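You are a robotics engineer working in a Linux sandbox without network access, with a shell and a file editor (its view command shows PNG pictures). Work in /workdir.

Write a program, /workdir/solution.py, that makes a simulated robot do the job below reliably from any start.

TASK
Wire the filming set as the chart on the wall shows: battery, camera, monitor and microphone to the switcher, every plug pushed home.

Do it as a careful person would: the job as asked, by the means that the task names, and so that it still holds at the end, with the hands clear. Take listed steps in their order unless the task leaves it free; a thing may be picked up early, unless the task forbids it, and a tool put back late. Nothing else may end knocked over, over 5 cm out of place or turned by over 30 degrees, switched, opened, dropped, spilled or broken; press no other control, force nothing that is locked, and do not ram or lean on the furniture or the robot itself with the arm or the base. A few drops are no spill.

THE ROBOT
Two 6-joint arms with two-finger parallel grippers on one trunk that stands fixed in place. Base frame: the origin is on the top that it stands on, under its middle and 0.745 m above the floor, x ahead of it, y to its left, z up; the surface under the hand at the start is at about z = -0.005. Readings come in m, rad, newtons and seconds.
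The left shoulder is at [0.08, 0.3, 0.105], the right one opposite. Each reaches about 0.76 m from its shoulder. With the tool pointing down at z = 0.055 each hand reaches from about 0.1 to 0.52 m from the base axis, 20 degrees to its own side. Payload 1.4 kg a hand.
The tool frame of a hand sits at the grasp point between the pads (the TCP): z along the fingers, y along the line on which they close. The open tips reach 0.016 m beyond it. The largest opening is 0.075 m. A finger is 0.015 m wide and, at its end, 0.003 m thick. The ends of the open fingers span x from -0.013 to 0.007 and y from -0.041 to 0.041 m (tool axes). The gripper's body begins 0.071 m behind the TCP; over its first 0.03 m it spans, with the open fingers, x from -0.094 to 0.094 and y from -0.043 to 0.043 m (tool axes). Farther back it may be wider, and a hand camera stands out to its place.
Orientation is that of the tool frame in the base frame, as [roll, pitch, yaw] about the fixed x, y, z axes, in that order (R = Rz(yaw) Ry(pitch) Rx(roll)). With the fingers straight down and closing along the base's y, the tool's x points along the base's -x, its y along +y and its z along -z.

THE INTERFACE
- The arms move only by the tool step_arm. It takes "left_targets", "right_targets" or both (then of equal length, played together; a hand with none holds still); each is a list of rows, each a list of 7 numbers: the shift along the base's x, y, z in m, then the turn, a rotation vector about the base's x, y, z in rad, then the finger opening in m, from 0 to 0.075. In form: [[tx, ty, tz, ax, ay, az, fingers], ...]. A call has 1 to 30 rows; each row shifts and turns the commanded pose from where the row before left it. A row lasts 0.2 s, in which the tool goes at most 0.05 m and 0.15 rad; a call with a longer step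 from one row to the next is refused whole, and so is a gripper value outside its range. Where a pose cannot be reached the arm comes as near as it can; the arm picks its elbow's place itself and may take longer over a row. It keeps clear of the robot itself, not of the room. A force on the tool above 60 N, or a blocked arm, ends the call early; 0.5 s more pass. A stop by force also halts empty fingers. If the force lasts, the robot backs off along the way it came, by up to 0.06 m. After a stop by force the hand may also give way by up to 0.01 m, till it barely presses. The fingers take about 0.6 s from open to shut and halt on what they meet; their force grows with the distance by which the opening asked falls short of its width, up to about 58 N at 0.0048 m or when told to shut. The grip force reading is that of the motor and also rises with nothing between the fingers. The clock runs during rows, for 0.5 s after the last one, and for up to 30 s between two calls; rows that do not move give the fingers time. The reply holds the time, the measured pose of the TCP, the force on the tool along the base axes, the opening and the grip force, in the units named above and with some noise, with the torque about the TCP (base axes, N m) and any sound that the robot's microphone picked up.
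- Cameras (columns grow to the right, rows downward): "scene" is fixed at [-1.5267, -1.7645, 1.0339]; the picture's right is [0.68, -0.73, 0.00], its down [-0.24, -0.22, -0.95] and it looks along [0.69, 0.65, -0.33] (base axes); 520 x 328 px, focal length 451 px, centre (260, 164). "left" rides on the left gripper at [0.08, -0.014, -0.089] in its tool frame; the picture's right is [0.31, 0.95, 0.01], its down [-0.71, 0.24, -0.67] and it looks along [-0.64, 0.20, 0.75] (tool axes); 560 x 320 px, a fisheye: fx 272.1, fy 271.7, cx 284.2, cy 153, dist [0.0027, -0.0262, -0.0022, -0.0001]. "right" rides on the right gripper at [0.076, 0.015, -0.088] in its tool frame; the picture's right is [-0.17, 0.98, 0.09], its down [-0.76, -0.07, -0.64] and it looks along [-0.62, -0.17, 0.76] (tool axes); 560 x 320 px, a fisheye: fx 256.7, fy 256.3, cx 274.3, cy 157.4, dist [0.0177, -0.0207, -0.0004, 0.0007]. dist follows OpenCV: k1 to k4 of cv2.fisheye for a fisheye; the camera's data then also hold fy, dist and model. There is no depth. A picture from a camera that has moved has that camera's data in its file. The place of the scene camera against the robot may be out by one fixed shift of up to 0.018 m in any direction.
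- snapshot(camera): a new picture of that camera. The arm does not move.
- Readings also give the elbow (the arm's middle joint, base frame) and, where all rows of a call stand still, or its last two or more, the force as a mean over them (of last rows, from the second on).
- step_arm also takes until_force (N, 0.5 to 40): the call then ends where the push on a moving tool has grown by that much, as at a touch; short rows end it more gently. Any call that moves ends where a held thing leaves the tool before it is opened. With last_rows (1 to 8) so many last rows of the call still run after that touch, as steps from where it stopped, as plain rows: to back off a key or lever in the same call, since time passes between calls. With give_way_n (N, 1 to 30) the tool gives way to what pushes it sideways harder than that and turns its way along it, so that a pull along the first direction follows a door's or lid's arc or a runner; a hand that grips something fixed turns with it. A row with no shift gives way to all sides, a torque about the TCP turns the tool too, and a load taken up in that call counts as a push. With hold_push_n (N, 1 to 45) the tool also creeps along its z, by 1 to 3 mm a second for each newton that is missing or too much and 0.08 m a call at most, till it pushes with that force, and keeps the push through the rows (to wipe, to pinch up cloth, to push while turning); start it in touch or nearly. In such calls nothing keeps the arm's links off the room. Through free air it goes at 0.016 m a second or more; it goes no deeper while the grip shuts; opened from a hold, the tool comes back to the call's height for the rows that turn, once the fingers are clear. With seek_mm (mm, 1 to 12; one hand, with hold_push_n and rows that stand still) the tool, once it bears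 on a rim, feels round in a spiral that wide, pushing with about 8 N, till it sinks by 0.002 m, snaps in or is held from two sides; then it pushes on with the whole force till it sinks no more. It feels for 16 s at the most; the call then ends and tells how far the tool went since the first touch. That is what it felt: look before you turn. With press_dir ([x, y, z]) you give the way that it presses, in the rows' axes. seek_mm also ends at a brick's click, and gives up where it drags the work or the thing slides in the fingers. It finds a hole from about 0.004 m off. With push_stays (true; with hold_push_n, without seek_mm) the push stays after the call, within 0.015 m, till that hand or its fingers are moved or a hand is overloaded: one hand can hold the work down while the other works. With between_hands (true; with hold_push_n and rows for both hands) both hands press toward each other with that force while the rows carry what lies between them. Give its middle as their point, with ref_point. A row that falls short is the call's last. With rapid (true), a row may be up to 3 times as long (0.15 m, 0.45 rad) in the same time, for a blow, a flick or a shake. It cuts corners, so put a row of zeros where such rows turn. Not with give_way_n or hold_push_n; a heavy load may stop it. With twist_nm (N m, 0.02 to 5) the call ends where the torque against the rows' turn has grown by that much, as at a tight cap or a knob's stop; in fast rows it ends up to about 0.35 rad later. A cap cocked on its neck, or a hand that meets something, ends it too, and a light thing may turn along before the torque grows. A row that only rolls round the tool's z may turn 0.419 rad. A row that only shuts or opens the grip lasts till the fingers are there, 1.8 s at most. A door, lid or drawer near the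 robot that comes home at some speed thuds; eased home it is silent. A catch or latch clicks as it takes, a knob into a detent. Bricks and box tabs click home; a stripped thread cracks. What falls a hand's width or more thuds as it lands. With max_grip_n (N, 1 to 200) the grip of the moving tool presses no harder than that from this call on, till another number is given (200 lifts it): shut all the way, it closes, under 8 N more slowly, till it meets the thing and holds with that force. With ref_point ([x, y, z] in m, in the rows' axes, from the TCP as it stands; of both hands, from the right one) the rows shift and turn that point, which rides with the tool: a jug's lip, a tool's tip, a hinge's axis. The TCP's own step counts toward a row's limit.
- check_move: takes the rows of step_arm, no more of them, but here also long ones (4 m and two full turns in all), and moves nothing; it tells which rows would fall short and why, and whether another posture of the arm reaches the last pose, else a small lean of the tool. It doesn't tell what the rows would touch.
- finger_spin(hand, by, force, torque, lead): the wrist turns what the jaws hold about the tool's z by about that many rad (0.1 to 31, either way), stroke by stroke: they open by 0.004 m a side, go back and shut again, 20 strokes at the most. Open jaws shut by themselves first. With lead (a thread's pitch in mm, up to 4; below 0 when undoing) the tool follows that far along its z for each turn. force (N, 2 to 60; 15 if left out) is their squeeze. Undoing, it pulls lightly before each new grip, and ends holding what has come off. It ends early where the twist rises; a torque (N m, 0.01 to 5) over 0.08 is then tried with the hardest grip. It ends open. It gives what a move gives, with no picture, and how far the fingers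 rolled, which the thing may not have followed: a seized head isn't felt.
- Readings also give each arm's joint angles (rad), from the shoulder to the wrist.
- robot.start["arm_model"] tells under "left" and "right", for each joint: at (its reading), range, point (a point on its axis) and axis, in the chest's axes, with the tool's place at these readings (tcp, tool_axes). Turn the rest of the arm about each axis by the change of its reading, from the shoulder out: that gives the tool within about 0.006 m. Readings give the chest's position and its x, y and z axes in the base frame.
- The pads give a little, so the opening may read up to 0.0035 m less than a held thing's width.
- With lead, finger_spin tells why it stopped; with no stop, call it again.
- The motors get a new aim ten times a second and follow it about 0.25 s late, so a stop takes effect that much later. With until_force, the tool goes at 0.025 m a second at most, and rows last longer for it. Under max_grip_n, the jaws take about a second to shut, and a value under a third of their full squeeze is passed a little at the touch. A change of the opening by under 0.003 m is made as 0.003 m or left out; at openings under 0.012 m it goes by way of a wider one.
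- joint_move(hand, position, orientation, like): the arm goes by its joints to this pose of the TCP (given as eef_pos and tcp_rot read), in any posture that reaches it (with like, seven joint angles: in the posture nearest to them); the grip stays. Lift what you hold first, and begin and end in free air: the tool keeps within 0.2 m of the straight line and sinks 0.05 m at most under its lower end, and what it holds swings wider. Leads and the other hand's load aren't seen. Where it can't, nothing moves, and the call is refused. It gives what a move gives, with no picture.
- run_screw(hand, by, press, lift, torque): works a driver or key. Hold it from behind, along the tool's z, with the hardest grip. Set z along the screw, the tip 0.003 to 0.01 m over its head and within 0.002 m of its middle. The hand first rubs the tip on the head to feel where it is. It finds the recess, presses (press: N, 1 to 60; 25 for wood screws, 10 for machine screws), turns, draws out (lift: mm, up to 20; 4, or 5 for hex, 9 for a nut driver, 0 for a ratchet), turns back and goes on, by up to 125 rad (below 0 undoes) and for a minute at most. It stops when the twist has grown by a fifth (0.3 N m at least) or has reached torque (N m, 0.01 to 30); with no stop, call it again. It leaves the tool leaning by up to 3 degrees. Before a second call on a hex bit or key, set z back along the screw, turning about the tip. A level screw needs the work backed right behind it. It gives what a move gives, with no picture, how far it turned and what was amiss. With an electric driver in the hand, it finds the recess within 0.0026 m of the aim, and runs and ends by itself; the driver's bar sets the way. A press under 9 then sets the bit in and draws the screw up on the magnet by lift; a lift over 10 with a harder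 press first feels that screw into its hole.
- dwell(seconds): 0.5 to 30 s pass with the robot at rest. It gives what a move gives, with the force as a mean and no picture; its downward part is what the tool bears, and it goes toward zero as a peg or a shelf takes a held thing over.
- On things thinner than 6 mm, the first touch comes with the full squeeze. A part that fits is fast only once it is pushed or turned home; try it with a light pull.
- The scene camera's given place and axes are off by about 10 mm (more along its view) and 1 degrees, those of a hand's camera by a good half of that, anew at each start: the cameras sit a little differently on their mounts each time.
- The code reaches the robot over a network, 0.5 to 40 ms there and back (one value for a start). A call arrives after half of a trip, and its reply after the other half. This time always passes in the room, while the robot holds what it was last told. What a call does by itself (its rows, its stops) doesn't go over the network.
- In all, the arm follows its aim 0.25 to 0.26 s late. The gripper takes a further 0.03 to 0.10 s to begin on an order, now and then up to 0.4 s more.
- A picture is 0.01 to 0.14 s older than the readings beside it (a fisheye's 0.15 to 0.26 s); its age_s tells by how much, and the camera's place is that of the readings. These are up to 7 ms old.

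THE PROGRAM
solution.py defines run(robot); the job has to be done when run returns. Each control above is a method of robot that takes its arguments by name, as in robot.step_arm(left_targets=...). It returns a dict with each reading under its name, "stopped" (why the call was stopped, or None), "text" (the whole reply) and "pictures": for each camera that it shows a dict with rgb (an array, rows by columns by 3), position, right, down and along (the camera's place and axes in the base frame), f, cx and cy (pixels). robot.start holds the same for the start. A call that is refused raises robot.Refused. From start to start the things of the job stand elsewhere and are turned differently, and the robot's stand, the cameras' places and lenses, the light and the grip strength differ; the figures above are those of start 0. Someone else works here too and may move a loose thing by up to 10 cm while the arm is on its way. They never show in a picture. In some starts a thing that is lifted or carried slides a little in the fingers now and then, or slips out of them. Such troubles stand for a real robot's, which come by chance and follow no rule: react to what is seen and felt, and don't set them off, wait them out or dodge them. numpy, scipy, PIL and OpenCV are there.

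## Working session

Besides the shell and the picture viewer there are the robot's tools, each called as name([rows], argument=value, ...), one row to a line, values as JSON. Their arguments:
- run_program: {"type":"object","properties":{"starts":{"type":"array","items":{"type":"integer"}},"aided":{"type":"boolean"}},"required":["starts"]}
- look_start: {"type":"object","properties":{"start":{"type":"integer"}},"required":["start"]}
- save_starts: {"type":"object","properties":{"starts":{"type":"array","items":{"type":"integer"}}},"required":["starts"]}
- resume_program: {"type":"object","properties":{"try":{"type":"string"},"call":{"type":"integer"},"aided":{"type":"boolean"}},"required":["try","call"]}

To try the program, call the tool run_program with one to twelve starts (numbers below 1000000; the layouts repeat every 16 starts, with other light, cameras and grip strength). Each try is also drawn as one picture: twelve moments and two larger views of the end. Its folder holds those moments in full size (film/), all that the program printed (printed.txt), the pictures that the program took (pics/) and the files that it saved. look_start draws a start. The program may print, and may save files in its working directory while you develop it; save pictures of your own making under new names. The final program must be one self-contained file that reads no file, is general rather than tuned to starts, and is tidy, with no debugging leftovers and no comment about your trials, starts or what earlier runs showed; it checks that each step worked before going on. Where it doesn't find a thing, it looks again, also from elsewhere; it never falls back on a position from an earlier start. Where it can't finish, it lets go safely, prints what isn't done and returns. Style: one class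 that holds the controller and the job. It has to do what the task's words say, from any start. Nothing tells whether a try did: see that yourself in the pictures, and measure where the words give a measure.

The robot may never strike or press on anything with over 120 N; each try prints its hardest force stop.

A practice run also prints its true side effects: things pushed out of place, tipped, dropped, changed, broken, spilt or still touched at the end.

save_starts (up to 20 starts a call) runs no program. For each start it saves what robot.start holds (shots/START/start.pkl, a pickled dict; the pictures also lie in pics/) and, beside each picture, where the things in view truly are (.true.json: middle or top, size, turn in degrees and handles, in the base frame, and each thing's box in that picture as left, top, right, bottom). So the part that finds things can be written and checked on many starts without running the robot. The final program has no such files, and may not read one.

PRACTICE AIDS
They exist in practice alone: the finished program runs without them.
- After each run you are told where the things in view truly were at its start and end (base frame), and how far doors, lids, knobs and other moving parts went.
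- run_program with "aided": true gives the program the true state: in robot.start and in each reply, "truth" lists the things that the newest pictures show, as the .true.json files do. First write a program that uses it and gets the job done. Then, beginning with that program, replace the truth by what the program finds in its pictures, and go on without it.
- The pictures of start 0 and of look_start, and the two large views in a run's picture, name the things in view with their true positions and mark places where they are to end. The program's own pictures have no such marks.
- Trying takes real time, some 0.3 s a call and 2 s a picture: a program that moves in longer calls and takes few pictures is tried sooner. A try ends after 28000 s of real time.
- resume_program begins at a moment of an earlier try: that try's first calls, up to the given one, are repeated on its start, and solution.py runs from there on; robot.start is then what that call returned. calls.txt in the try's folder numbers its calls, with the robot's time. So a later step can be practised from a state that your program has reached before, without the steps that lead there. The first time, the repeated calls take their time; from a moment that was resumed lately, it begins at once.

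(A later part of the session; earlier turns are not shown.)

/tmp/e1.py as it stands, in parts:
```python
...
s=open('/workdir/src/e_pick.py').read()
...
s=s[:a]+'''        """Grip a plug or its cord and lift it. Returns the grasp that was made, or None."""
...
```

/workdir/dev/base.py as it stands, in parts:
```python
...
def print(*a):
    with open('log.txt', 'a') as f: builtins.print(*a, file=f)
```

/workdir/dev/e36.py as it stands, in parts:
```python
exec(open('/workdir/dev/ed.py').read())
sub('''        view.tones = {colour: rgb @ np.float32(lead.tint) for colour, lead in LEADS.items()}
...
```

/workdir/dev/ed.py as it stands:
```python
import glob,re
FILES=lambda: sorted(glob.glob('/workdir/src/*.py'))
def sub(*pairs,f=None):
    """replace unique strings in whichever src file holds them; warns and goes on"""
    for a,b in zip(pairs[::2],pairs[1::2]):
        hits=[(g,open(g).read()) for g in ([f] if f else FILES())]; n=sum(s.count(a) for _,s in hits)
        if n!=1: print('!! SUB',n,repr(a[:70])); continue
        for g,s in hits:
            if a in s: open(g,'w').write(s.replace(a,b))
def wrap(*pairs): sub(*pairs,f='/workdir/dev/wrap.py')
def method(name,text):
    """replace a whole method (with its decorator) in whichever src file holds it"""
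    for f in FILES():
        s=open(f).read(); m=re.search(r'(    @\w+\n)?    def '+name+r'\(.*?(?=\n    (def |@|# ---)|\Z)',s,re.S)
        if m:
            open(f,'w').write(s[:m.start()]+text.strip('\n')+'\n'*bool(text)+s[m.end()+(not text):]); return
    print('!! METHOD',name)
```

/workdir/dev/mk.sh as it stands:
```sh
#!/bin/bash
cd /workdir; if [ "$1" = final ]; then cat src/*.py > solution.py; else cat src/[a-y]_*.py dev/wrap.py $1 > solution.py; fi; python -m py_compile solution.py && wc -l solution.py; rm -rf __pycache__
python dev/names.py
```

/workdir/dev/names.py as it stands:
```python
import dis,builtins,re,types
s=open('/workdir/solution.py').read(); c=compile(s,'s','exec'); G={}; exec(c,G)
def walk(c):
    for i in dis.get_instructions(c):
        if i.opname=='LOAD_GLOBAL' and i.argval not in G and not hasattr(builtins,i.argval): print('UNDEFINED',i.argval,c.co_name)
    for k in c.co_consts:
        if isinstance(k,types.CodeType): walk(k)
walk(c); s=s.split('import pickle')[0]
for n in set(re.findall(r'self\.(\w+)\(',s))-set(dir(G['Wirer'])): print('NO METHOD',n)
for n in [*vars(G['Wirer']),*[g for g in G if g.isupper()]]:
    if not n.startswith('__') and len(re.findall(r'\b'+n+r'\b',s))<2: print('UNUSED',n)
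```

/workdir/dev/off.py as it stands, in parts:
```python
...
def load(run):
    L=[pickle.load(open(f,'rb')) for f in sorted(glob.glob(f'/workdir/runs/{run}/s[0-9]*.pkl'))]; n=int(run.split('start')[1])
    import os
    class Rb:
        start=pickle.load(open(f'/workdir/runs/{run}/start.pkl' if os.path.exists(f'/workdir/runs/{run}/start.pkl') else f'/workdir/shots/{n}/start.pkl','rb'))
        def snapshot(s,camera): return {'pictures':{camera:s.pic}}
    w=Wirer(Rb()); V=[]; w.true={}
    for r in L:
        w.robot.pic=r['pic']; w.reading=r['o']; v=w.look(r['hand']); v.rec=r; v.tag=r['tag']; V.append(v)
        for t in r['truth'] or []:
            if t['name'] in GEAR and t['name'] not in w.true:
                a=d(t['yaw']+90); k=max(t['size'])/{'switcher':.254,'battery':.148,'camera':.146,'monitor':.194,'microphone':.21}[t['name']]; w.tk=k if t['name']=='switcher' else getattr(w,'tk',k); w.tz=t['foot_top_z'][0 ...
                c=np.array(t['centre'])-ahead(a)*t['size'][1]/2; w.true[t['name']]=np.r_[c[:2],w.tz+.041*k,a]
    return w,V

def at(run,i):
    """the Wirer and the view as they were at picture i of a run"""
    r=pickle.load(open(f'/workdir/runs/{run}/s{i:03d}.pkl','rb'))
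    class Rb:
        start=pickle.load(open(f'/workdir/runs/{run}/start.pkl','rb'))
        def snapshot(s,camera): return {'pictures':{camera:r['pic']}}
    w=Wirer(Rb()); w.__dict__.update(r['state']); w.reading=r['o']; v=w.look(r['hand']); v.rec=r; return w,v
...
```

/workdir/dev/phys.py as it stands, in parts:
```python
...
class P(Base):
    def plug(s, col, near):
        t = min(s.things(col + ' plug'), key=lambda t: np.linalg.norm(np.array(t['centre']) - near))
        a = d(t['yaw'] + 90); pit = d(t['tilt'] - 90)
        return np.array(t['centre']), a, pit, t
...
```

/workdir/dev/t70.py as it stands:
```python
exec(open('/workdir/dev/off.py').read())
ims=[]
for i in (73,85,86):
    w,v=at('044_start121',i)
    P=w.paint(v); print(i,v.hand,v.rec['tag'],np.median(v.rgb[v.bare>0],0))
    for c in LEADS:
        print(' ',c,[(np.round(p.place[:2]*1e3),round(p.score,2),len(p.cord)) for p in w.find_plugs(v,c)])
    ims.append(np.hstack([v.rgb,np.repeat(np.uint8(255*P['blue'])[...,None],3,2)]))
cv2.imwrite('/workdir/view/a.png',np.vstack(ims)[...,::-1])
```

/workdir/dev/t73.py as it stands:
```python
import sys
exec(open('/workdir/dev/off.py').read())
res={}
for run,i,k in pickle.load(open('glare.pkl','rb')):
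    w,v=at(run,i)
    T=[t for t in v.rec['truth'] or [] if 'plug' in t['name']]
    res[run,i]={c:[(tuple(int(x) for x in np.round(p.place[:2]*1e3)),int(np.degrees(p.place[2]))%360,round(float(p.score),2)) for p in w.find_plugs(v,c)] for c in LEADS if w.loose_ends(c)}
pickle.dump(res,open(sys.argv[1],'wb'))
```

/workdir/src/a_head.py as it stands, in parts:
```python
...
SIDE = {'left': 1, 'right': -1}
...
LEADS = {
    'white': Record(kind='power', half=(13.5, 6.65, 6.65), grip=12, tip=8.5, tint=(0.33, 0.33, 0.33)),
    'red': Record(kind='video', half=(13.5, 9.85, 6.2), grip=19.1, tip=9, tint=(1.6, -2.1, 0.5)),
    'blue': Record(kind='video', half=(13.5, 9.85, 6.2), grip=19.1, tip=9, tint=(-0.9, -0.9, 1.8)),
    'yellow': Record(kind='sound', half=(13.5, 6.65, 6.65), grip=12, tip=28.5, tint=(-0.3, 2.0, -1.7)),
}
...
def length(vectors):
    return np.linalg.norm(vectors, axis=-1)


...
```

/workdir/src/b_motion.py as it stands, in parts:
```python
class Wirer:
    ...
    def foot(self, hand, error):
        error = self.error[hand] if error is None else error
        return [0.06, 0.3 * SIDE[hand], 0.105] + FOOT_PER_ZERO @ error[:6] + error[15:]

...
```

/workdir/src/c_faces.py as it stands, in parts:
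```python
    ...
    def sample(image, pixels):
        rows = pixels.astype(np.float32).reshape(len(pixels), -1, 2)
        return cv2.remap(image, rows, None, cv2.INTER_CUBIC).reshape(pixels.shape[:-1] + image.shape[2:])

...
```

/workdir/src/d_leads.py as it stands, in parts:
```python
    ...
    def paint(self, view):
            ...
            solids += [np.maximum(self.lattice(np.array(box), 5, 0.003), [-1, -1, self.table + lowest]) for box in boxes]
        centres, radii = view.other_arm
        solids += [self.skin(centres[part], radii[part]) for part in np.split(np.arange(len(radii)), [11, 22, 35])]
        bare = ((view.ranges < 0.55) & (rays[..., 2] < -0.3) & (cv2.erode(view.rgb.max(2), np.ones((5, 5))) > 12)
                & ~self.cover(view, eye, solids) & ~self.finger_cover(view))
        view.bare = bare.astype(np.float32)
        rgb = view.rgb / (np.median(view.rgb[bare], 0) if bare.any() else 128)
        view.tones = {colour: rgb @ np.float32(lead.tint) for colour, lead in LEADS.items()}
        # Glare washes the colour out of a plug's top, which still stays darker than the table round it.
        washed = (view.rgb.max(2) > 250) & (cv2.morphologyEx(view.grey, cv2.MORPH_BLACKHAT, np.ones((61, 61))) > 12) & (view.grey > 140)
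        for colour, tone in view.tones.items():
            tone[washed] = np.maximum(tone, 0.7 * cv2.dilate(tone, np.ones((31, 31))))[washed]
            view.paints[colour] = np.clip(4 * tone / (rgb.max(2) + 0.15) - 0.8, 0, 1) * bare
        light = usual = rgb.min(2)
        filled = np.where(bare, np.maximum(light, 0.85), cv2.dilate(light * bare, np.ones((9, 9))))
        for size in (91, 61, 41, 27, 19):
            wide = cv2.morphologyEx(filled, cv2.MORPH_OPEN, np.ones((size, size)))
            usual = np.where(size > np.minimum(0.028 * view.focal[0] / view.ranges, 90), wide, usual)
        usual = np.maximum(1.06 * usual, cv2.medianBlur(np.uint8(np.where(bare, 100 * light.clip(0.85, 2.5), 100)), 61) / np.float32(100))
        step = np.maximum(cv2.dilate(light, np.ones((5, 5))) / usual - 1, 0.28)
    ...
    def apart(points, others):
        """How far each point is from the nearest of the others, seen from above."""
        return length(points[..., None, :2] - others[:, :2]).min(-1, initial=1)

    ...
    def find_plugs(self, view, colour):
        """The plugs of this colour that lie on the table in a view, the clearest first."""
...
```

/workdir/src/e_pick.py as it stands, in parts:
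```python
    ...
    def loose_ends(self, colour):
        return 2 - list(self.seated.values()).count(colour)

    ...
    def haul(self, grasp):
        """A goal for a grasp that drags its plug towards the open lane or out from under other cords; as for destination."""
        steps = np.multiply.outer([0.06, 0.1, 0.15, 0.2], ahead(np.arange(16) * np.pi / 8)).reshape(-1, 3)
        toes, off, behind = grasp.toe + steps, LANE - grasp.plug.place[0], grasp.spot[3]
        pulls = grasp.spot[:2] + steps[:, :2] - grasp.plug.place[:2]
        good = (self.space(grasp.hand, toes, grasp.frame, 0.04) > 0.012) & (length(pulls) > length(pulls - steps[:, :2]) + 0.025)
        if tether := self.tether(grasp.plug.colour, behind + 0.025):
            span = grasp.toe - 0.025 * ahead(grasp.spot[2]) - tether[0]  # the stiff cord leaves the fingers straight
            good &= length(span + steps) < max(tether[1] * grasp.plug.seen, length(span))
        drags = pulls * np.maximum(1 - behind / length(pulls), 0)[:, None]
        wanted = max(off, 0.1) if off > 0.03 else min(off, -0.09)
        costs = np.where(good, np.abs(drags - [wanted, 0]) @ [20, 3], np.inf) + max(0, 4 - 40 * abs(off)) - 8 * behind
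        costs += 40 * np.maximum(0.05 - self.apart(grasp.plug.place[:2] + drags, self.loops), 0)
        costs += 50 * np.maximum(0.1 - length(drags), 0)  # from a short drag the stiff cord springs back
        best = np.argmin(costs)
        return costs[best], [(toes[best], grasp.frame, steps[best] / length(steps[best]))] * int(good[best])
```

View /workdir/view/a.png

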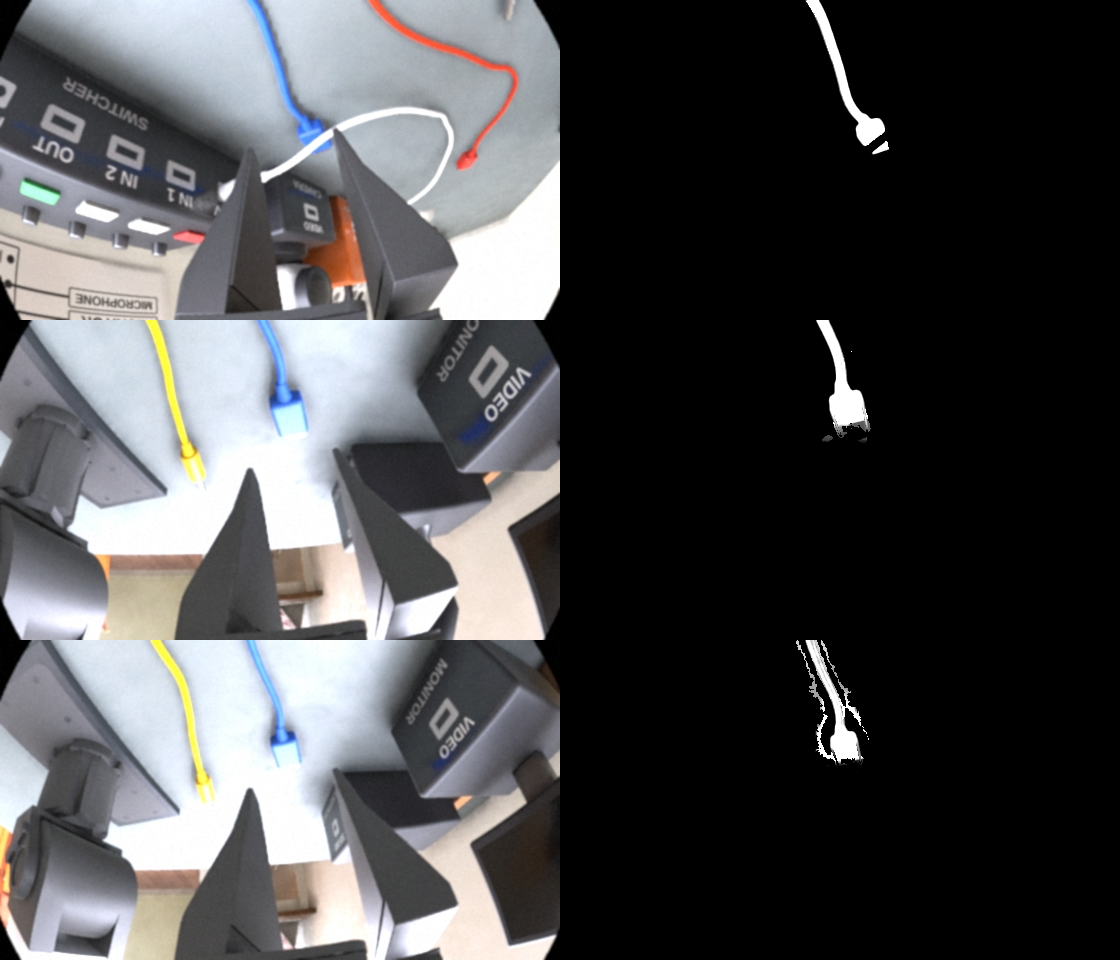

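```bash
cd /workdir/dev; cat > e37.py <<'E'
exec(open('/workdir/dev/ed.py').read())
sub('''np.maximum(tone, 0.7 * cv2.dilate(tone, np.ones((31, 31))))[washed]''','''cv2.morphologyEx(tone, cv2.MORPH_CLOSE, np.ones((45, 45)))[washed]''',
'''        # Glare washes the colour out of a plug's top, which still stays darker than the table round it.
        washed = (view.rgb.max(2) > 250) & (cv2.morphologyEx(view.grey, cv2.MORPH_BLACKHAT, np.ones((61, 61))) > 12) & (view.grey > 140)
''','''        # Glare washes the colour out of a plug's top, but not out of its sides.
        washed = (view.rgb.max(2) > 250) & (cv2.morphologyEx(view.grey, cv2.MORPH_BLACKHAT, np.ones((61, 61))) > 15)
''')
E
export OMP_NUM_THREADS=1; python e37.py; python t73.py /tmp/g1.pkl; python - <<'E'
import pickle
a,b=(pickle.load(open(f'/tmp/g{i}.pkl','rb')) for i in (0,1))
for k in a:
    for c in a[k]:
        x,y=a[k][c],b[k][c]
        if len(x)!=len(y) or any(q[2]-p[2]<-0.03 or abs(p[0][0]-q[0][0])+abs(p[0][1]-q[0][1])>8 for p,q in zip(x,y)): print(k[1],c,str(x).replace(' ',''),'->',str(y).replace(' ',''))
E
python t70.py 2>/dev/null | grep blue
```

```text
31 yellow [((151,55),57,0.91),((143,30),88,0.76)] -> [((151,56),57,0.91),((132,15),69,0.57)]
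36 red [((182,-67),189,0.92),((266,294),68,0.9),((242,249),44,0.6)] -> [((183,-67),189,0.92),((268,294),63,0.9)]
38 blue [((265,-229),264,0.71)] -> [((273,-234),257,0.81)]
39 yellow [((153,57),57,0.91)] -> [((153,57),57,0.91),((148,20),74,0.74)]
40 yellow [((153,56),56,0.91),((146,13),274,0.71)] -> [((153,56),56,0.91)]
45 blue [((399,184),61,0.9)] -> [((399,184),61,0.9),((265,-233),255,0.69)]
61 blue [] -> [((268,-232),262,0.69)]
63 yellow [((158,52),88,0.84),((148,-366),262,0.8)] -> [((147,-364),257,0.88),((158,54),86,0.87)]
71 blue [((222,-342),279,0.79)] -> [((224,-339),275,0.79),((329,29),68,0.49)]
74 red [((265,300),57,0.96)] -> [((265,300),57,0.96),((257,268),80,0.7)]
77 blue [] -> [((340,58),222,0.57)]
83 blue [((226,-334),274,0.76)] -> [((221,-342),277,0.79)]
85 blue [] -> [((227,-337),272,0.66)]
87 yellow [((158,55),274,0.78),((148,-349),262,0.69)] -> [((159,55),268,0.84),((147,-366),257,0.65)]
88 blue [((337,59),63,0.87)] -> [((343,65),58,0.86)]
95 yellow [((151,52),52,0.9),((144,13),269,0.71)] -> [((151,52),52,0.9),((150,17),50,0.82),((124,-2),67,0.6)]
97 blue [] -> [((228,-335),274,0.67)]
99 yellow [((158,52),84,0.84),((147,-366),258,0.67)] -> [((147,-365),258,0.83),((156,48),93,0.75)]
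101 blue [((340,59),49,0.74)] -> []
107 yellow [((151,56),51,0.92),((138,30),66,0.76),((127,-9),272,0.55)] -> [((151,57),52,0.92),((143,26),277,0.73)]
118 blue [((335,42),77,0.72)] -> [((336,43),73,0.68),((326,17),84,0.65)]
118 yellow [((151,53),57,0.9)] -> [((151,54),55,0.9),((143,27),90,0.73)]
119 blue [] -> [((198,-377),256,0.7)]
124 blue [((293,321),69,0.88),((277,282),67,0.66)] -> [((293,321),69,0.87),((282,294),71,0.8)]
145 red [((260,312),69,0.89),((182,-67),194,0.88)] -> [((182,-67),193,0.89),((260,313),66,0.88)]
146 red [((181,-75),203,0.92)] -> [((180,-66),196,0.94)]
150 red [] -> [((259,-275),301,0.69)]
165 yellow [((158,55),90,0.85),((147,-372),271,0.77)] -> [((147,-371),270,0.87),((159,41),262,0.76)]
192 yellow [((263,-112),48,1.0)] -> [((263,-112),48,0.96)]
  blue [(array([338.,  61.]), np.float64(0.62), 0)]
  blue [(array([ 227., -337.]), np.float64(0.66), 4)]
  blue []
```

View /workdir/view/a.png

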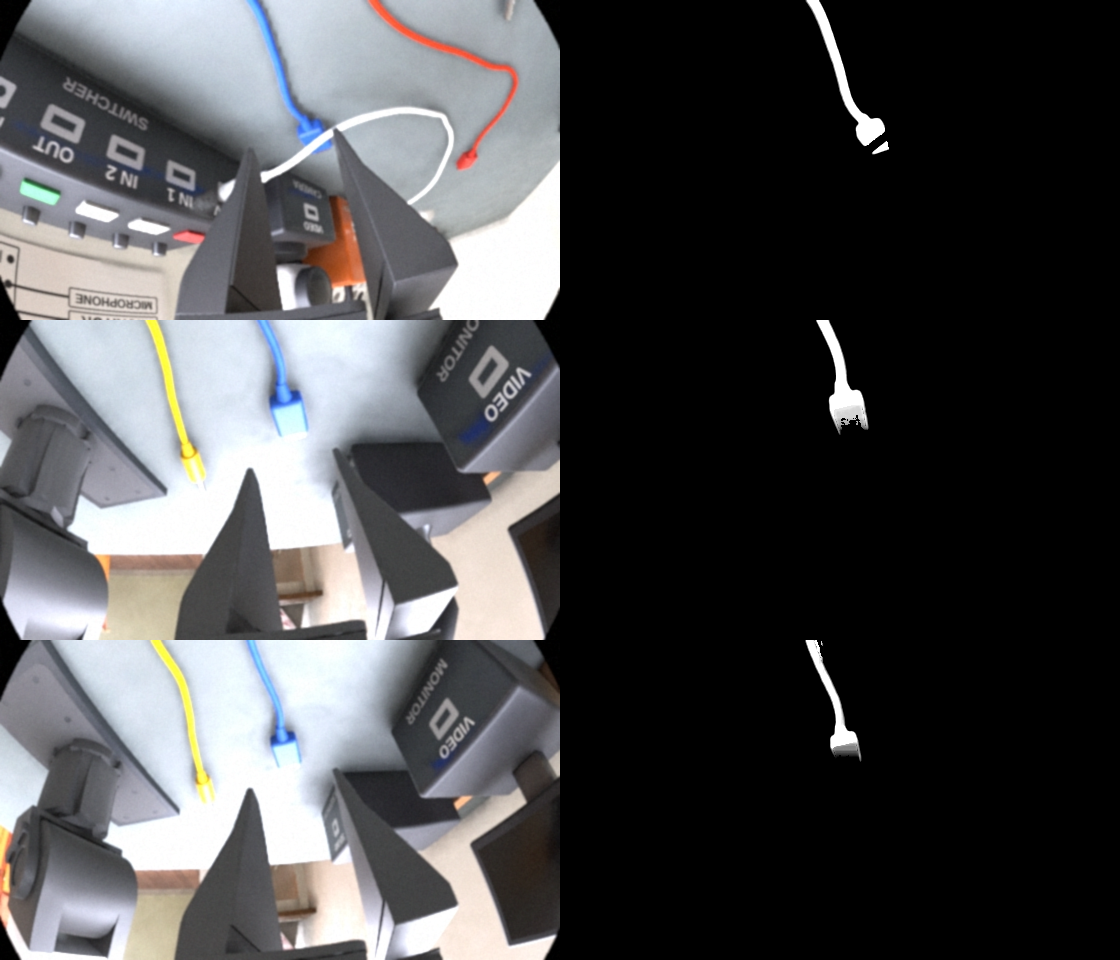

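```bash
cd /workdir/dev; cat > e38.py <<'E'
exec(open('/workdir/dev/ed.py').read())
sub('''cv2.morphologyEx(tone, cv2.MORPH_CLOSE, np.ones((45, 45)))[washed]''','''np.maximum(tone, 0.7 * cv2.dilate(tone, np.ones((41, 41))))[washed]''',
'''        washed = (view.rgb.max(2) > 250) & (cv2.morphologyEx(view.grey, cv2.MORPH_BLACKHAT, np.ones((61, 61))) > 15)
''','''        darker = cv2.erode(cv2.morphologyEx(view.grey, cv2.MORPH_BLACKHAT, np.ones((61, 61))), np.ones((3, 3)))
        washed = darker > np.choose((view.rgb > 250).sum(2), [255, 45, 12, 255])
''')
E
export OMP_NUM_THREADS=1; python e38.py; python t73.py /tmp/g1.pkl; python - <<'E'
import pickle
a,b=(pickle.load(open(f'/tmp/g{i}.pkl','rb')) for i in (0,1))
for k in a:
    for c in a[k]:
        x,y=a[k][c],b[k][c]
        if len(x)!=len(y) or any(q[2]-p[2]<-0.05 or abs(p[0][0]-q[0][0])+abs(p[0][1]-q[0][1])>8 for p,q in zip(sorted(x,key=lambda p:p[0][1]),sorted(y,key=lambda p:p[0][1]))): print(k[1],c[0],str(x).replace(' ',''),'->',str(y).replace(' ',''))
E
python t70.py 2>/dev/null | grep blue
```

```text
24 b [] -> [((269,-234),262,0.91)]
30 y [((151,55),56,0.9),((144,27),82,0.72)] -> [((154,61),53,0.91),((143,24),263,0.69)]
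36 b [((394,181),57,0.9)] -> [((269,-231),262,0.92),((394,181),57,0.9)]
37 b [((398,184),69,0.89)] -> [((398,184),69,0.89),((267,-234),255,0.85)]
40 y [((153,56),56,0.91),((146,13),274,0.71)] -> [((153,56),56,0.91)]
44 b [((397,185),61,0.9)] -> [((271,-234),260,0.95),((397,185),61,0.9)]
59 b [((393,181),58,0.89)] -> [((393,181),58,0.89),((268,-230),260,0.86)]
63 b [] -> [((224,-336),272,0.83)]
63 y [((158,52),88,0.84),((148,-366),262,0.8)] -> [((148,-366),260,0.92),((157,54),84,0.73)]
64 b [((343,62),56,0.85)] -> [((341,63),52,0.74)]
65 b [] -> [((224,-336),260,0.8)]
71 b [((222,-342),279,0.79)] -> [((226,-334),272,0.88)]
75 b [] -> [((224,-336),272,0.87)]
77 b [] -> [((224,-336),272,0.89)]
83 b [((226,-334),274,0.76)] -> [((223,-340),275,0.88)]
83 y [((151,56),58,0.91),((144,28),74,0.77)] -> [((151,55),57,0.91)]
85 b [] -> [((228,-338),271,0.68)]
86 b [] -> [((226,-327),271,0.76)]
87 r [((264,296),64,0.89),((186,-65),188,0.75)] -> [((264,296),64,0.9),((186,-64),189,0.76),((254,273),212,0.66)]
87 b [] -> [((225,-335),271,0.65)]
87 y [((158,55),274,0.78),((148,-349),262,0.69)] -> [((158,44),91,0.77),((148,-365),258,0.64)]
88 b [((337,59),63,0.87)] -> [((342,64),58,0.87)]
89 b [((336,55),47,0.58)] -> [((224,-336),272,0.87),((340,60),50,0.7)]
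95 b [((223,-340),276,0.81)] -> [((226,-334),271,0.9)]
95 y [((151,52),52,0.9),((144,13),269,0.71)] -> [((150,53),53,0.91),((124,-2),67,0.6)]
98 b [] -> [((226,-327),270,0.71)]
99 b [] -> [((225,-335),267,0.87)]
101 b [((340,59),49,0.74)] -> [((223,-336),271,0.88)]
107 y [((151,56),51,0.92),((138,30),66,0.76),((127,-9),272,0.55)] -> [((151,55),52,0.92),((142,24),278,0.71)]
110 b [] -> [((196,-370),253,0.7)]
118 y [((151,53),57,0.9)] -> [((151,55),51,0.9),((143,26),269,0.73)]
119 b [] -> [((198,-378),259,0.93)]
124 b [((293,321),69,0.88),((277,282),67,0.66)] -> [((221,-116),268,0.93),((293,321),70,0.88)]
146 y [((153,52),54,0.98)] -> [((153,52),54,0.98),((154,27),62,0.91)]
81 w [] -> [((199,-114),183,0.53)]
83 y [((183,-334),271,0.82)] -> [((183,-348),262,0.88)]
  blue []
  blue [(array([ 228., -338.]), np.float64(0.68), 4)]
  blue [(array([ 226., -327.]), np.float64(0.76), 7)]
```

View /workdir/view/a.png

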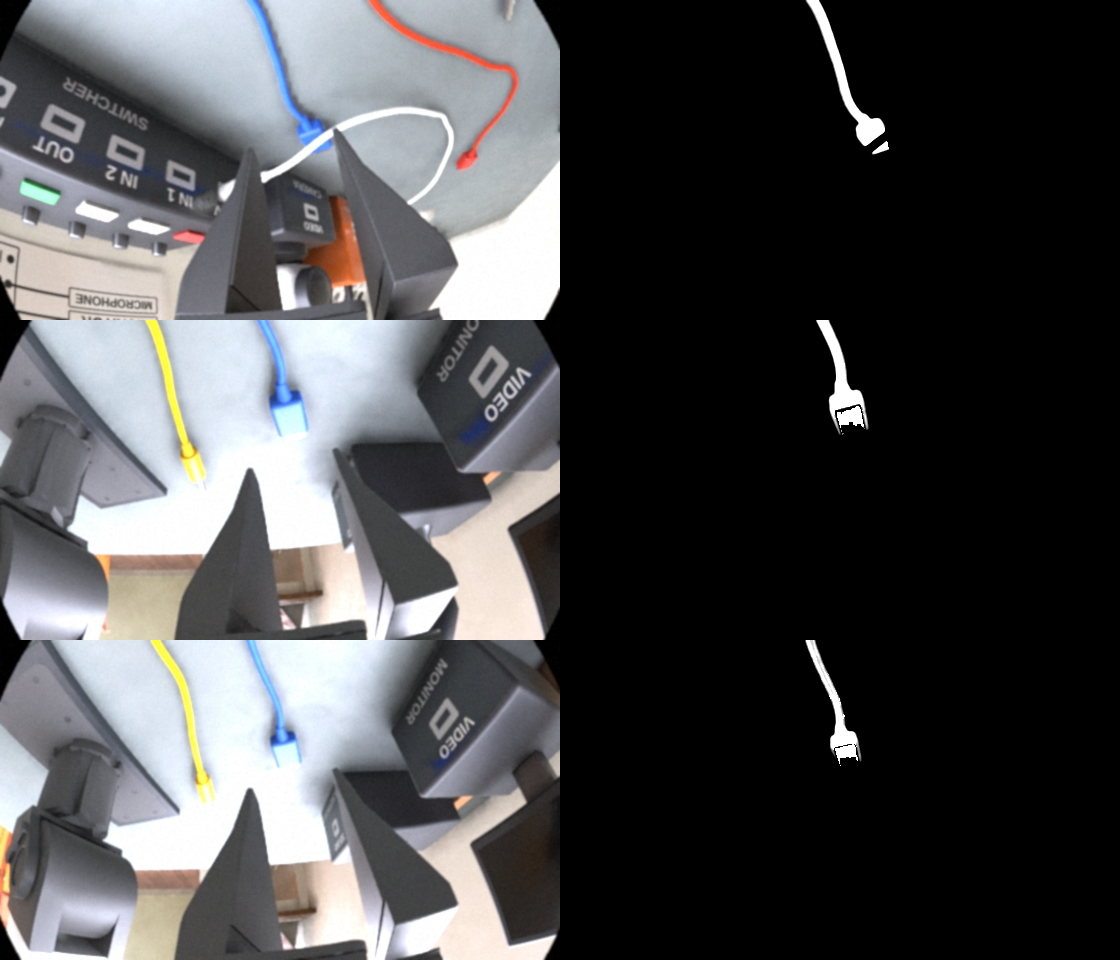

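```bash
cd /workdir/dev; cat > e39.py <<'E'
exec(open('/workdir/dev/ed.py').read())
sub('''        washed = darker > np.choose((view.rgb > 250).sum(2), [255, 45, 12, 255])
''','''        clipped = np.uint8((view.rgb > 250).sum(2))
        washed = (clipped > 0) & (darker > np.where(cv2.dilate(clipped, np.ones((5, 5))) > 1, 12, 45))
''',
'''        costs += 50 * np.maximum(0.1 - length(drags), 0)''','''        costs += 40 * np.maximum(0.19 - self.apart(grasp.plug.place[:2] + drags, np.array([self.foot(hand, None) for hand in SIDE])), 0)
        costs += 50 * np.maximum(0.1 - length(drags), 0)''')
E
cat > t74.py <<'E'
import sys,glob,pickle,random
src=sys.argv[1]
exec(open('/workdir/dev/off.py').read().replace('/workdir/src',src))
random.seed(1); res={}
L=[(r,i) for r,i,_ in pickle.load(open('glare.pkl','rb'))]
for run in sorted(glob.glob('/workdir/runs/04[034]_*'))+sorted(glob.glob('/workdir/runs/039_*')):
    n=len(glob.glob(run+'/s[0-9]*.pkl')); L+=[(run.split('/')[-1],i) for i in random.sample(range(24,min(n,70)),7)] if n>40 else []
for run,i in L:
    w,v=at(run,i)
    if v.opening<0.022: continue
    T={c:np.array([t['centre'][:2] for t in v.rec['truth'] or [] if 'plug' in t['name'] and c in t['name']]).reshape(-1,2) for c in LEADS}
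    res[run,i]={c:[(float(w.apart(p.place,T[c])),float(p.score)) for p in w.find_plugs(v,c)] for c in LEADS if w.loose_ends(c)}
pickle.dump(res,open(sys.argv[2],'wb')); print([t['name'] for t in v.rec['truth']])
E
export OMP_NUM_THREADS=1; python e39.py; python t74.py /workdir/keep/src044 /tmp/h0.pkl & python t74.py /workdir/src /tmp/h1.pkl; wait; cat > t75.py <<'E'
import pickle,numpy as np
for f in '01':
    a=pickle.load(open(f'/tmp/h{f}.pkl','rb'))
    for glare in (True,False):
        for c in ('white','red','blue','yellow'):
            x=np.array([p for k in a if (k[0]=='044_start121')==glare for p in a[k].get(c,[])]).reshape(-1,2); x=x[x[:,1]>.65]; g=x[:,0]<.02
            print(f,glare,c,'true',g.sum(),'err %.1f'%(1e3*x[g,0].mean()),'score %.3f'%x[g,1].mean(),'false',(~g).sum(),(x[~g,1]>.85).sum())
E
python t75.py
```

```text
['yellow lead', 'yellow plug', 'yellow plug', 'red lead', 'red plug', 'red plug', 'white lead', 'white plug', 'white plug', 'blue lead', 'blue plug', 'blue plug', 'battery', 'small fountain tier', 'monitor', 'large fountain tier']
['yellow lead', 'yellow plug', 'yellow plug', 'red lead', 'red plug', 'red plug', 'white lead', 'white plug', 'white plug', 'blue lead', 'blue plug', 'blue plug', 'battery', 'small fountain tier', 'monitor', 'large fountain tier']
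0 True white true 7 err 7.6 score 0.796 false 0 0
0 True red true 42 err 3.8 score 0.921 false 0 0
0 True blue true 28 err 4.0 score 0.857 false 7 1
0 True yellow true 68 err 8.8 score 0.871 false 8 1
0 False white true 139 err 4.1 score 0.932 false 8 0
0 False red true 166 err 3.4 score 0.959 false 7 0
0 False blue true 139 err 2.9 score 0.935 false 0 0
0 False yellow true 120 err 8.8 score 0.961 false 12 7
1 True white true 7 err 7.6 score 0.796 false 0 0
1 True red true 42 err 4.0 score 0.924 false 1 0
1 True blue true 49 err 3.9 score 0.876 false 6 2
1 True yellow true 69 err 8.5 score 0.904 false 10 2
1 False white true 139 err 4.1 score 0.932 false 8 0
1 False red true 166 err 3.4 score 0.959 false 10 0
1 False blue true 139 err 2.9 score 0.935 false 0 0
1 False yellow true 122 err 8.9 score 0.961 false 11 7
```

```bash
cd /workdir; cat src/f_insert.py; grep -n "def foot" -A6 src/b_motion.py; cat src/z_main.py
```

```text
    # ---------------------------------------------------------------- plugging in

    def in_hand(self, seat):
        """The middle and the axes, in the tool frame, of a held plug that sits so far off its usual seat."""
        level = attitude(0.0, self.held.tilt).T
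        return (seat[..., :3] - GRIP_POINT) @ level.T, level @ heading(seat[..., 3], seat[..., 4], seat[..., 5])

    def held_tone(self, view):
        return view.grey if self.held.colour == 'white' else view.rgb @ np.float32(LEADS[self.held.colour].tint)

    def gauge(self, views):
        """Fit the held plug's seat in the fingers to its outline and the rim of its rear end."""
        colour, eye = self.held.colour, self.eye_on_hand(views[0].hand)
        shape, clear = self.plug_shape(colour), 1 - np.float32(self.finger_cover(views[0], [np.sign(eye[0][1])], -0.0003))
        tones = np.dstack([self.held_tone(view) for view in views])
        lights = np.dstack([view.rgb.max(2) for view in views])

        def score(seats):
            middles, axes = self.in_hand(seats)
            total = -0.004 * np.minimum(length(seats / SEAT_SPREAD) ** 2, 8 + length(seats / SLIP_SPREAD) ** 2)
            for points, image, weight in ((shape, tones, 0.75), (shape[shape[:, 0] < 0], lights, 0.25)):
                pixels, normals, spans = self.outline(views[0], eye, middles[:, None] + points @ np.swapaxes(axes, 1, 2), 5)
                step = self.sample(image, pixels - normals) - self.sample(image, pixels + normals)
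                edge = np.mean(step / np.hypot(step, 50) if image is tones else np.abs(step) / np.hypot(step, 8), -1)
                seen = self.sample(clear, pixels - 1.5 * normals)
                total += weight * np.average(np.mean(edge * seen + 0.6 * (1 - seen), 2), 1, spans[..., 0])
            return total

        searches = (self.held.seat, 2 * SEAT_SPREAD), (self.held.seat, 2 * SLIP_SPREAD), (DEEP_SEAT, SLIP_SPREAD)
        quality, self.held.seat = max((climb(score, *search, rounds=16) for search in searches), key=lambda found: found[0])
        return quality

    def pin(self):
        """The length of the held plug's metal tip."""
        return LEADS[self.held.colour].tip * self.scale / 1000

    def way_in(self, socket):
        """The axes that the held plug is to have in a socket."""
        return heading(self.gear[socket[0]][3], roll=self.held.roll)

    def plug_pose(self, socket, offset):
        """The hand's pose that lines the held plug up with a socket, its tip so far in, to the left and up."""
        (middle, axes), way = self.in_hand(self.held.seat), self.way_in(socket)
        nose = LEADS[self.held.colour].half[0] * self.scale / 1000 + self.pin()
        return self.socket(*socket) + way @ (np.subtract(offset, [nose, 0, 0]) - middle @ axes), way @ axes.T

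    def leans(self, hand, socket, colour, rolls, tilts):
        """Those of these rolls and tilts at which a hand can push a plug home in this socket, the best first."""
        place, leans = self.gear[socket[0]], grid(rolls, tilts)
        ways, frames = heading(place[3], roll=leans[:, 0]), attitude(place[3], leans[:, 1], leans[:, 0])
        home, opening = self.socket(*socket) + ways @ (GRIP_POINT - [0.0135, 0, 0]), self.width(colour) + 0.01
        before, backed = (home + ways @ [way, 0, 0] for way in (-0.01 - LEADS[colour].tip / 1000, min(0.055, self.run_out(place))))
        own = self.own_gap(hand, np.nan_to_num(self.posture(hand, before, frames)))
        room = np.min([own - 0.004, self.room(hand, home, frames, opening),
                       self.room(hand, home + ways @ [-STANDOFF, 0, 0.04], frames, opening) + 0.002,
                       self.room(hand, backed, frames, opening, but=socket[0]) + 0.004], 0)
        good = (room > 0.002) & (self.leeway(hand, self.posture(hand, backed + 0.025 * ways[..., 0], frames)) > 0.05)
        good &= (leans[:, 0] == 0) | (LEADS[colour].kind != 'video')
        costs = 0.004 * np.abs(leans[:, 0]) - np.minimum(room, own / 6).clip(0, 0.007)
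        return [(hand, *leans[i]) for i in np.argsort(costs, kind='stable') if good[i]]

    def hands_for(self, socket, colour):
        """The hands that can serve a socket, each with its best roll and tilt. They are rolled only if none can do without."""
        level, rolled = ([lean for hand in SIDE for lean in self.leans(hand, socket, colour, rolls, TILTS)[:1]]
                         for rolls in ([0], ROLLS))
        return level or rolled

    def give(self, hand, joints, forces):
        """By how much the soft joints give way when the fingers push with these forces."""
        toes, frames, points, axes = self.chain(hand, joints)
        levers = (toes + frames @ [-0.007, 0, -0.003])[..., None, :] - points
        return np.sum(np.cross(levers, forces[..., None, :]) * axes, -1) / STIFFNESS

    def strength(self, hand, toe, frame, yaw):
        """The hardest push along yaw that the arm bears in a pose."""
        give = self.give(hand, np.nan_to_num(self.posture(hand, toe, frame)), ahead(yaw) - 0.12 * UP)
        return min(HARDEST_PUSH, MOST_GIVE / np.abs(give).max())

    def press(self, hand, toes, frames, forces, wary=False):
        """Go through one pose or several while pushing with these forces, by aiming the soft joints beyond them."""
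        toes, forces, _ = np.broadcast_arrays(np.atleast_2d(toes), forces, frames[..., 0])
        joints = self.posture(hand, toes, frames)
        if self.leeway(hand, joints).min() < -0.02:
            return False
        goals = joints - self.offsets(hand, joints - self.error[hand][:6]) + self.give(hand, joints, forces)
        return self.drive(hand, np.vstack([np.linspace(a, b, 3 + int(np.abs(b - a).max() / 0.06))[1:]
                                           for a, b in zip([self.aim[hand], *goals], goals)]), still=2, wary=wary)

    def push(self, hand, socket, toe, frame, inside):
        """Push the held plug in, harder while nothing yields, and for longer if it is inside. Tells whether it snapped home."""
        place, snaps, force, patience = self.gear[socket[0]], self.snaps, 2, 2 + 2 * inside
        yaw, left = place[3], min(0.1, self.run_out(place)) + self.pin() + 0.03
        self.aim[hand], most = self.motors(hand), self.strength(hand, toe, frame, yaw)
        while patience and left > 0 and self.holds_square(hand, 0.004) and self.snaps == snaps:
            frames, forces = frame, [force]
            if force > STEADY_PUSH:
                frames, forces = turn(WIGGLE @ heading(-yaw)) @ frame, [force] * (len(WIGGLE) - 1) + [STEADY_PUSH]
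            if not self.press(hand, toe + 0.0005 * ahead(yaw), frames, np.outer(forces, ahead(yaw) - 0.12 * UP), force < 5):
                force = most = force - 2
                patience -= 1
                continue
            gone, aside, _ = (self.pose(hand)[0] - toe) @ heading(yaw)
            aside -= np.clip(aside, -0.003, 0.003)
            swivel = -aside / (DEPTH + 0.02)  # gear that squares itself on the batten turns about its rear
            toe, frame, yaw = toe + heading(yaw) @ [gone, aside, 0], turn(swivel * UP) @ frame, yaw + swivel
            patience -= int(force == most and gone < 0.001)
            force = min(most, force + (gone < 0.002) * (2 if force < STEADY_PUSH else 4))
            left -= max(gone, 0)
        self.press(hand, *self.pose(hand), 0 * UP)
        depth = self.pin() if self.snaps > snaps else inside * 0.8 * self.pin()
        self.gear[socket[0]] = np.r_[place[:3], yaw]
        self.gear[socket[0]][:2] += (self.tip(hand) - depth * ahead(yaw) - self.socket(*socket))[:2]
        return self.snaps > snaps

    def lead_cover(self, view):
        """The pixels that the held plug and its drooping cord cover, to whichever side the cord bends."""
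        eye, (middle, axes), way = self.eye_on_hand(view.hand), self.in_hand(self.held.seat), np.arange(0, 0.05, 0.006)
        bends = grid(np.arange(-0.8, 0.81, 0.05), np.arange(-20, 21)) @ [way, way ** 2]
        cords = middle + np.stack(np.broadcast_arrays(-0.014 - way, bends, -10 * way ** 2), -1) @ axes.T
        cord = cords[np.argmax(self.sample(cv2.blur(self.held_tone(view), (11, 11)), self.project(view, eye, cords)).sum(1))]
        solids = [self.skin(cord[i:i + 2], np.full(2, 0.004)) for i in range(len(cord) - 1)]
        return self.cover(view, eye, solids + [middle + self.plug_shape(self.held.colour) * [1.2, 1.3, 1.4] @ axes.T])

    def sight(self, view, socket, depth, swivel=0.001):
        """Correct a face's place, by up to depth along its way, by the print that the hand leaves free, if it shows."""
        name, eye = socket[0], self.eye(view)
        place, drawing, half = self.gear[name], self.drawings[name], GEAR[name].width / 2 - 3
        free = np.float32(~self.finger_cover(view) & ~self.lead_cover(view))
        image = view.grey - cv2.GaussianBlur(view.grey * free, (0, 0), 8) / (cv2.GaussianBlur(free, (0, 0), 8) + 1e-6)
        image *= free / np.sqrt(cv2.GaussianBlur(free * image ** 2, (0, 0), 12) + 25)
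        spots = grid(np.arange(-half, half, 1.2), np.arange(-24, 32, 1.2))
        spots = spots[length(self.on_face(place, *spots.T) - self.socket(*socket)) < 0.1]
        sheet = cv2.GaussianBlur(drawing.sheet, (0, 0), 1.3) - cv2.GaussianBlur(drawing.sheet, (0, 0), 8)
        points, ink = self.on_face(place, *spots.T), self.sample(sheet, 2 * (spots + [drawing.middle, 50]) - 0.5)
        pixels, ways = self.project(view, eye, points), heading(place[3]).T
        motions = np.array([*(ways[:, None] + 0 * points), np.cross(UP, points - self.socket(*socket))])
        slopes = np.float32(self.project(view, eye, points + 0.001 * motions) - pixels) / 0.001

        def score(shifts):
            seen = self.sample(image, np.float32(pixels) + np.tensordot(np.float32(shifts), slopes, 1))
            return seen @ ink / (length(seen) * length(ink) + 1e-9) - 0.02 * np.sum((shifts / spread) ** 2, 1)

        spread = np.array([depth, 0.003 + depth / 2, 0.003, swivel])
        quality, shift = climb(score, np.zeros(4), spread, rounds=9, count=300 + int(4000 * swivel))
        if quality > 0.2:
            self.gear[name] = place + np.r_[shift[:3] @ ways, 0]
        return quality > 0.2

    def locate(self, view, socket):
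        """Correct a socket's place by a close view. Tells whether it showed; if not, its gear has to be looked for."""
        name = socket[0]
        if reading := self.track(view, name, self.gear[name]):
            self.gear[name] = reading[1]
        elif not self.sight(view, socket, 0.006):
            self.astray.add(name)
            return False
        return True

    def tip(self, hand):
        """Where the held plug's tip is."""
        (toe, frame), (middle, axes) = self.pose(hand), self.in_hand(self.held.seat)
        return toe + frame @ (middle + axes[:, 0] * (LEADS[self.held.colour].half[0] * self.scale / 1000 + self.pin()))

    def look_over(self, hand, socket):
        """Hold the plug above a socket, if need be to one side. Returns a view that shows both, or None."""
        for aside in (0, 0.025, -0.025):
            over = self.plug_pose(socket, [self.pin() - STANDOFF, aside, 0.04])
            if self.holds_square(hand) and self.travel(hand, *over, 0.03, self.held.tether, still=2) and self.holds_square(hand):
                view = self.look(hand)
                if self.gauge([view]) > 0.33 and self.locate(view, socket):
                    return view
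        return None

    def line_up(self, hand, socket, offset):
        """Bring the held plug's tip before a socket, this far off its middle. Tells whether both could be seen."""
        above = self.look_over(hand, socket)
        if not above or self.room(hand, *self.plug_pose(socket, [self.pin(), 0, 0]), self.held.width) < -0.003:
            return False
        self.settle(hand, *self.plug_pose(socket, offset + [-0.01, 0, 0.003]), 0.001, 2)
        before = self.look(hand)
        self.sight(before, socket, 0.002)
        self.gauge([above, before])
        return (self.settle(hand, *self.plug_pose(socket, offset + [-0.007, 0, 0]), 0.0004, 2)
                and self.settle(hand, *self.plug_pose(socket, offset + [-0.004, 0, 0]), 0.0004, 5))

    def draw_back(self, hand, socket):
        """Draw the held plug back from a socket. Tells whether it came free, leaving the gear behind."""
        (toe, frame), way, back, gaps = self.pose(hand), ahead(self.gear[socket[0]][3]), self.pin() + 0.014, []
        for stroke in (0, back):
            self.shift(hand, toe - stroke * way, frame, 0.008, still=2)
            self.gear[socket[0]][:2] += (self.tip(hand) + (sum(gaps) + stroke / 2) * way - self.socket(*socket))[:2]
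            view = self.look(hand)
            for depth in (back - 0.004, 0.008):
                self.sight(view, socket, depth, swivel=0.15)
            gaps.append((self.socket(*socket) - self.tip(hand)) @ way)
        return gaps[1] > gaps[0] + np.clip(0.004 - gaps[0], 0.3 * back, 0.7 * back) or not self.holds_square(hand, 0.004)

    def plug_in(self, hand, socket, roll):
        """Push the held plug into a socket, trying round the spot where the socket shows. Tells whether it is in."""
        self.held.roll = roll
        for aside, up in PROBES:
            offset = np.array([0, aside, up]) / 1000
            if not self.line_up(hand, socket, offset):
                break
            if not self.push(hand, socket, *self.plug_pose(socket, offset), inside=False):
                if self.draw_back(hand, socket):
                    continue
                if not self.push(hand, socket, *self.pose(hand), inside=True):
                    self.stuck.add(socket)
            self.seated[socket] = self.held.colour
            self.let_go(hand, self.way_in(socket)[:, 2])
            return True
        return False

    def press_home(self, socket):
        """Grip a plug in its socket anew and push it firmly, or find it gone. Tells whether it had been short of home."""
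        self.look_for(self.astray)
        colour, yaw = self.seated.pop(socket), self.gear[socket[0]][3]
        leans = [lean for hand in SIDE for roll in (0, *ROLLS) for lean in self.leans(hand, socket, colour, [roll], FIRM_TILTS)[:1]]
        leans.sort(key=lambda lean: 5 * abs(lean[1]) - self.strength(lean[0], self.socket(*socket), attitude(yaw, lean[2], lean[1]), yaw))
        for hand, roll, tilt in 2 * leans[:2]:
            self.look_for(self.astray)
            self.park(OTHER[hand])
            self.held = Record(colour=colour, width=self.width(colour), tilt=tilt, roll=roll, seat=np.zeros(6))
            self.grip[hand] = self.held.width + 0.014
            if (self.travel(hand, *self.plug_pose(socket, [self.pin() - STANDOFF, 0, 0.04]), still=2)
                    and self.locate(self.look(hand), socket)):
                for above in (0.018, 0):
                    self.settle(hand, *self.plug_pose(socket, [0.8 * self.pin() - 0.002, 0, above]), 0.001, 3)
                self.fingers(hand, 0)
                gone = not self.holds_square(hand, 0.004)
                amiss = gone or self.push(hand, socket, *self.pose(hand), inside=socket in self.stuck)
                self.let_go(hand, self.way_in(socket)[:, 2])
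                self.watch(self.look(hand))
                self.seated |= {} if gone else {socket: colour}
                self.stuck -= {socket} if amiss else set()
                return amiss
        self.seated[socket] = colour
        return False
28:    def foot(self, hand, error):
29-        error = self.error[hand] if error is None else error
30-        return [0.06, 0.3 * SIDE[hand], 0.105] + FOOT_PER_ZERO @ error[:6] + error[15:]
31-
32-    def chain(self, hand, joints, error=None):
33-        """Toe position, tool orientation, and the joints' points and axes, for one posture or many."""
34-        point = self.foot(hand, error) + np.zeros(joints.shape[:-1] + (1,))


def run(robot):
    Wirer(robot).run()
```

```bash
cd /workdir; dev/mk.sh; OMP_NUM_THREADS=1 timeout 500 python dev/mock.py 027_start6 60 8 2>&1 | tail -4 | cut -c1-200; cp -r src keep/src045
```

```text
1974 solution.py
  ==> -
 search #59 w[338 -262]<-110>0.98 w[431 172]<72>0.93 r[230 330]<114>1.02 r[248 -94]<-95>1.00 b[461 36]<-7>0.15 y[147 251]<120>0.96 y[153 -187]<-96>0.9
DO call 174 #59 t0 right blue [363 54] <-19> way <0 32> cord10? haul [155 57]<-180> cost 6.6
mock took 117 s
```

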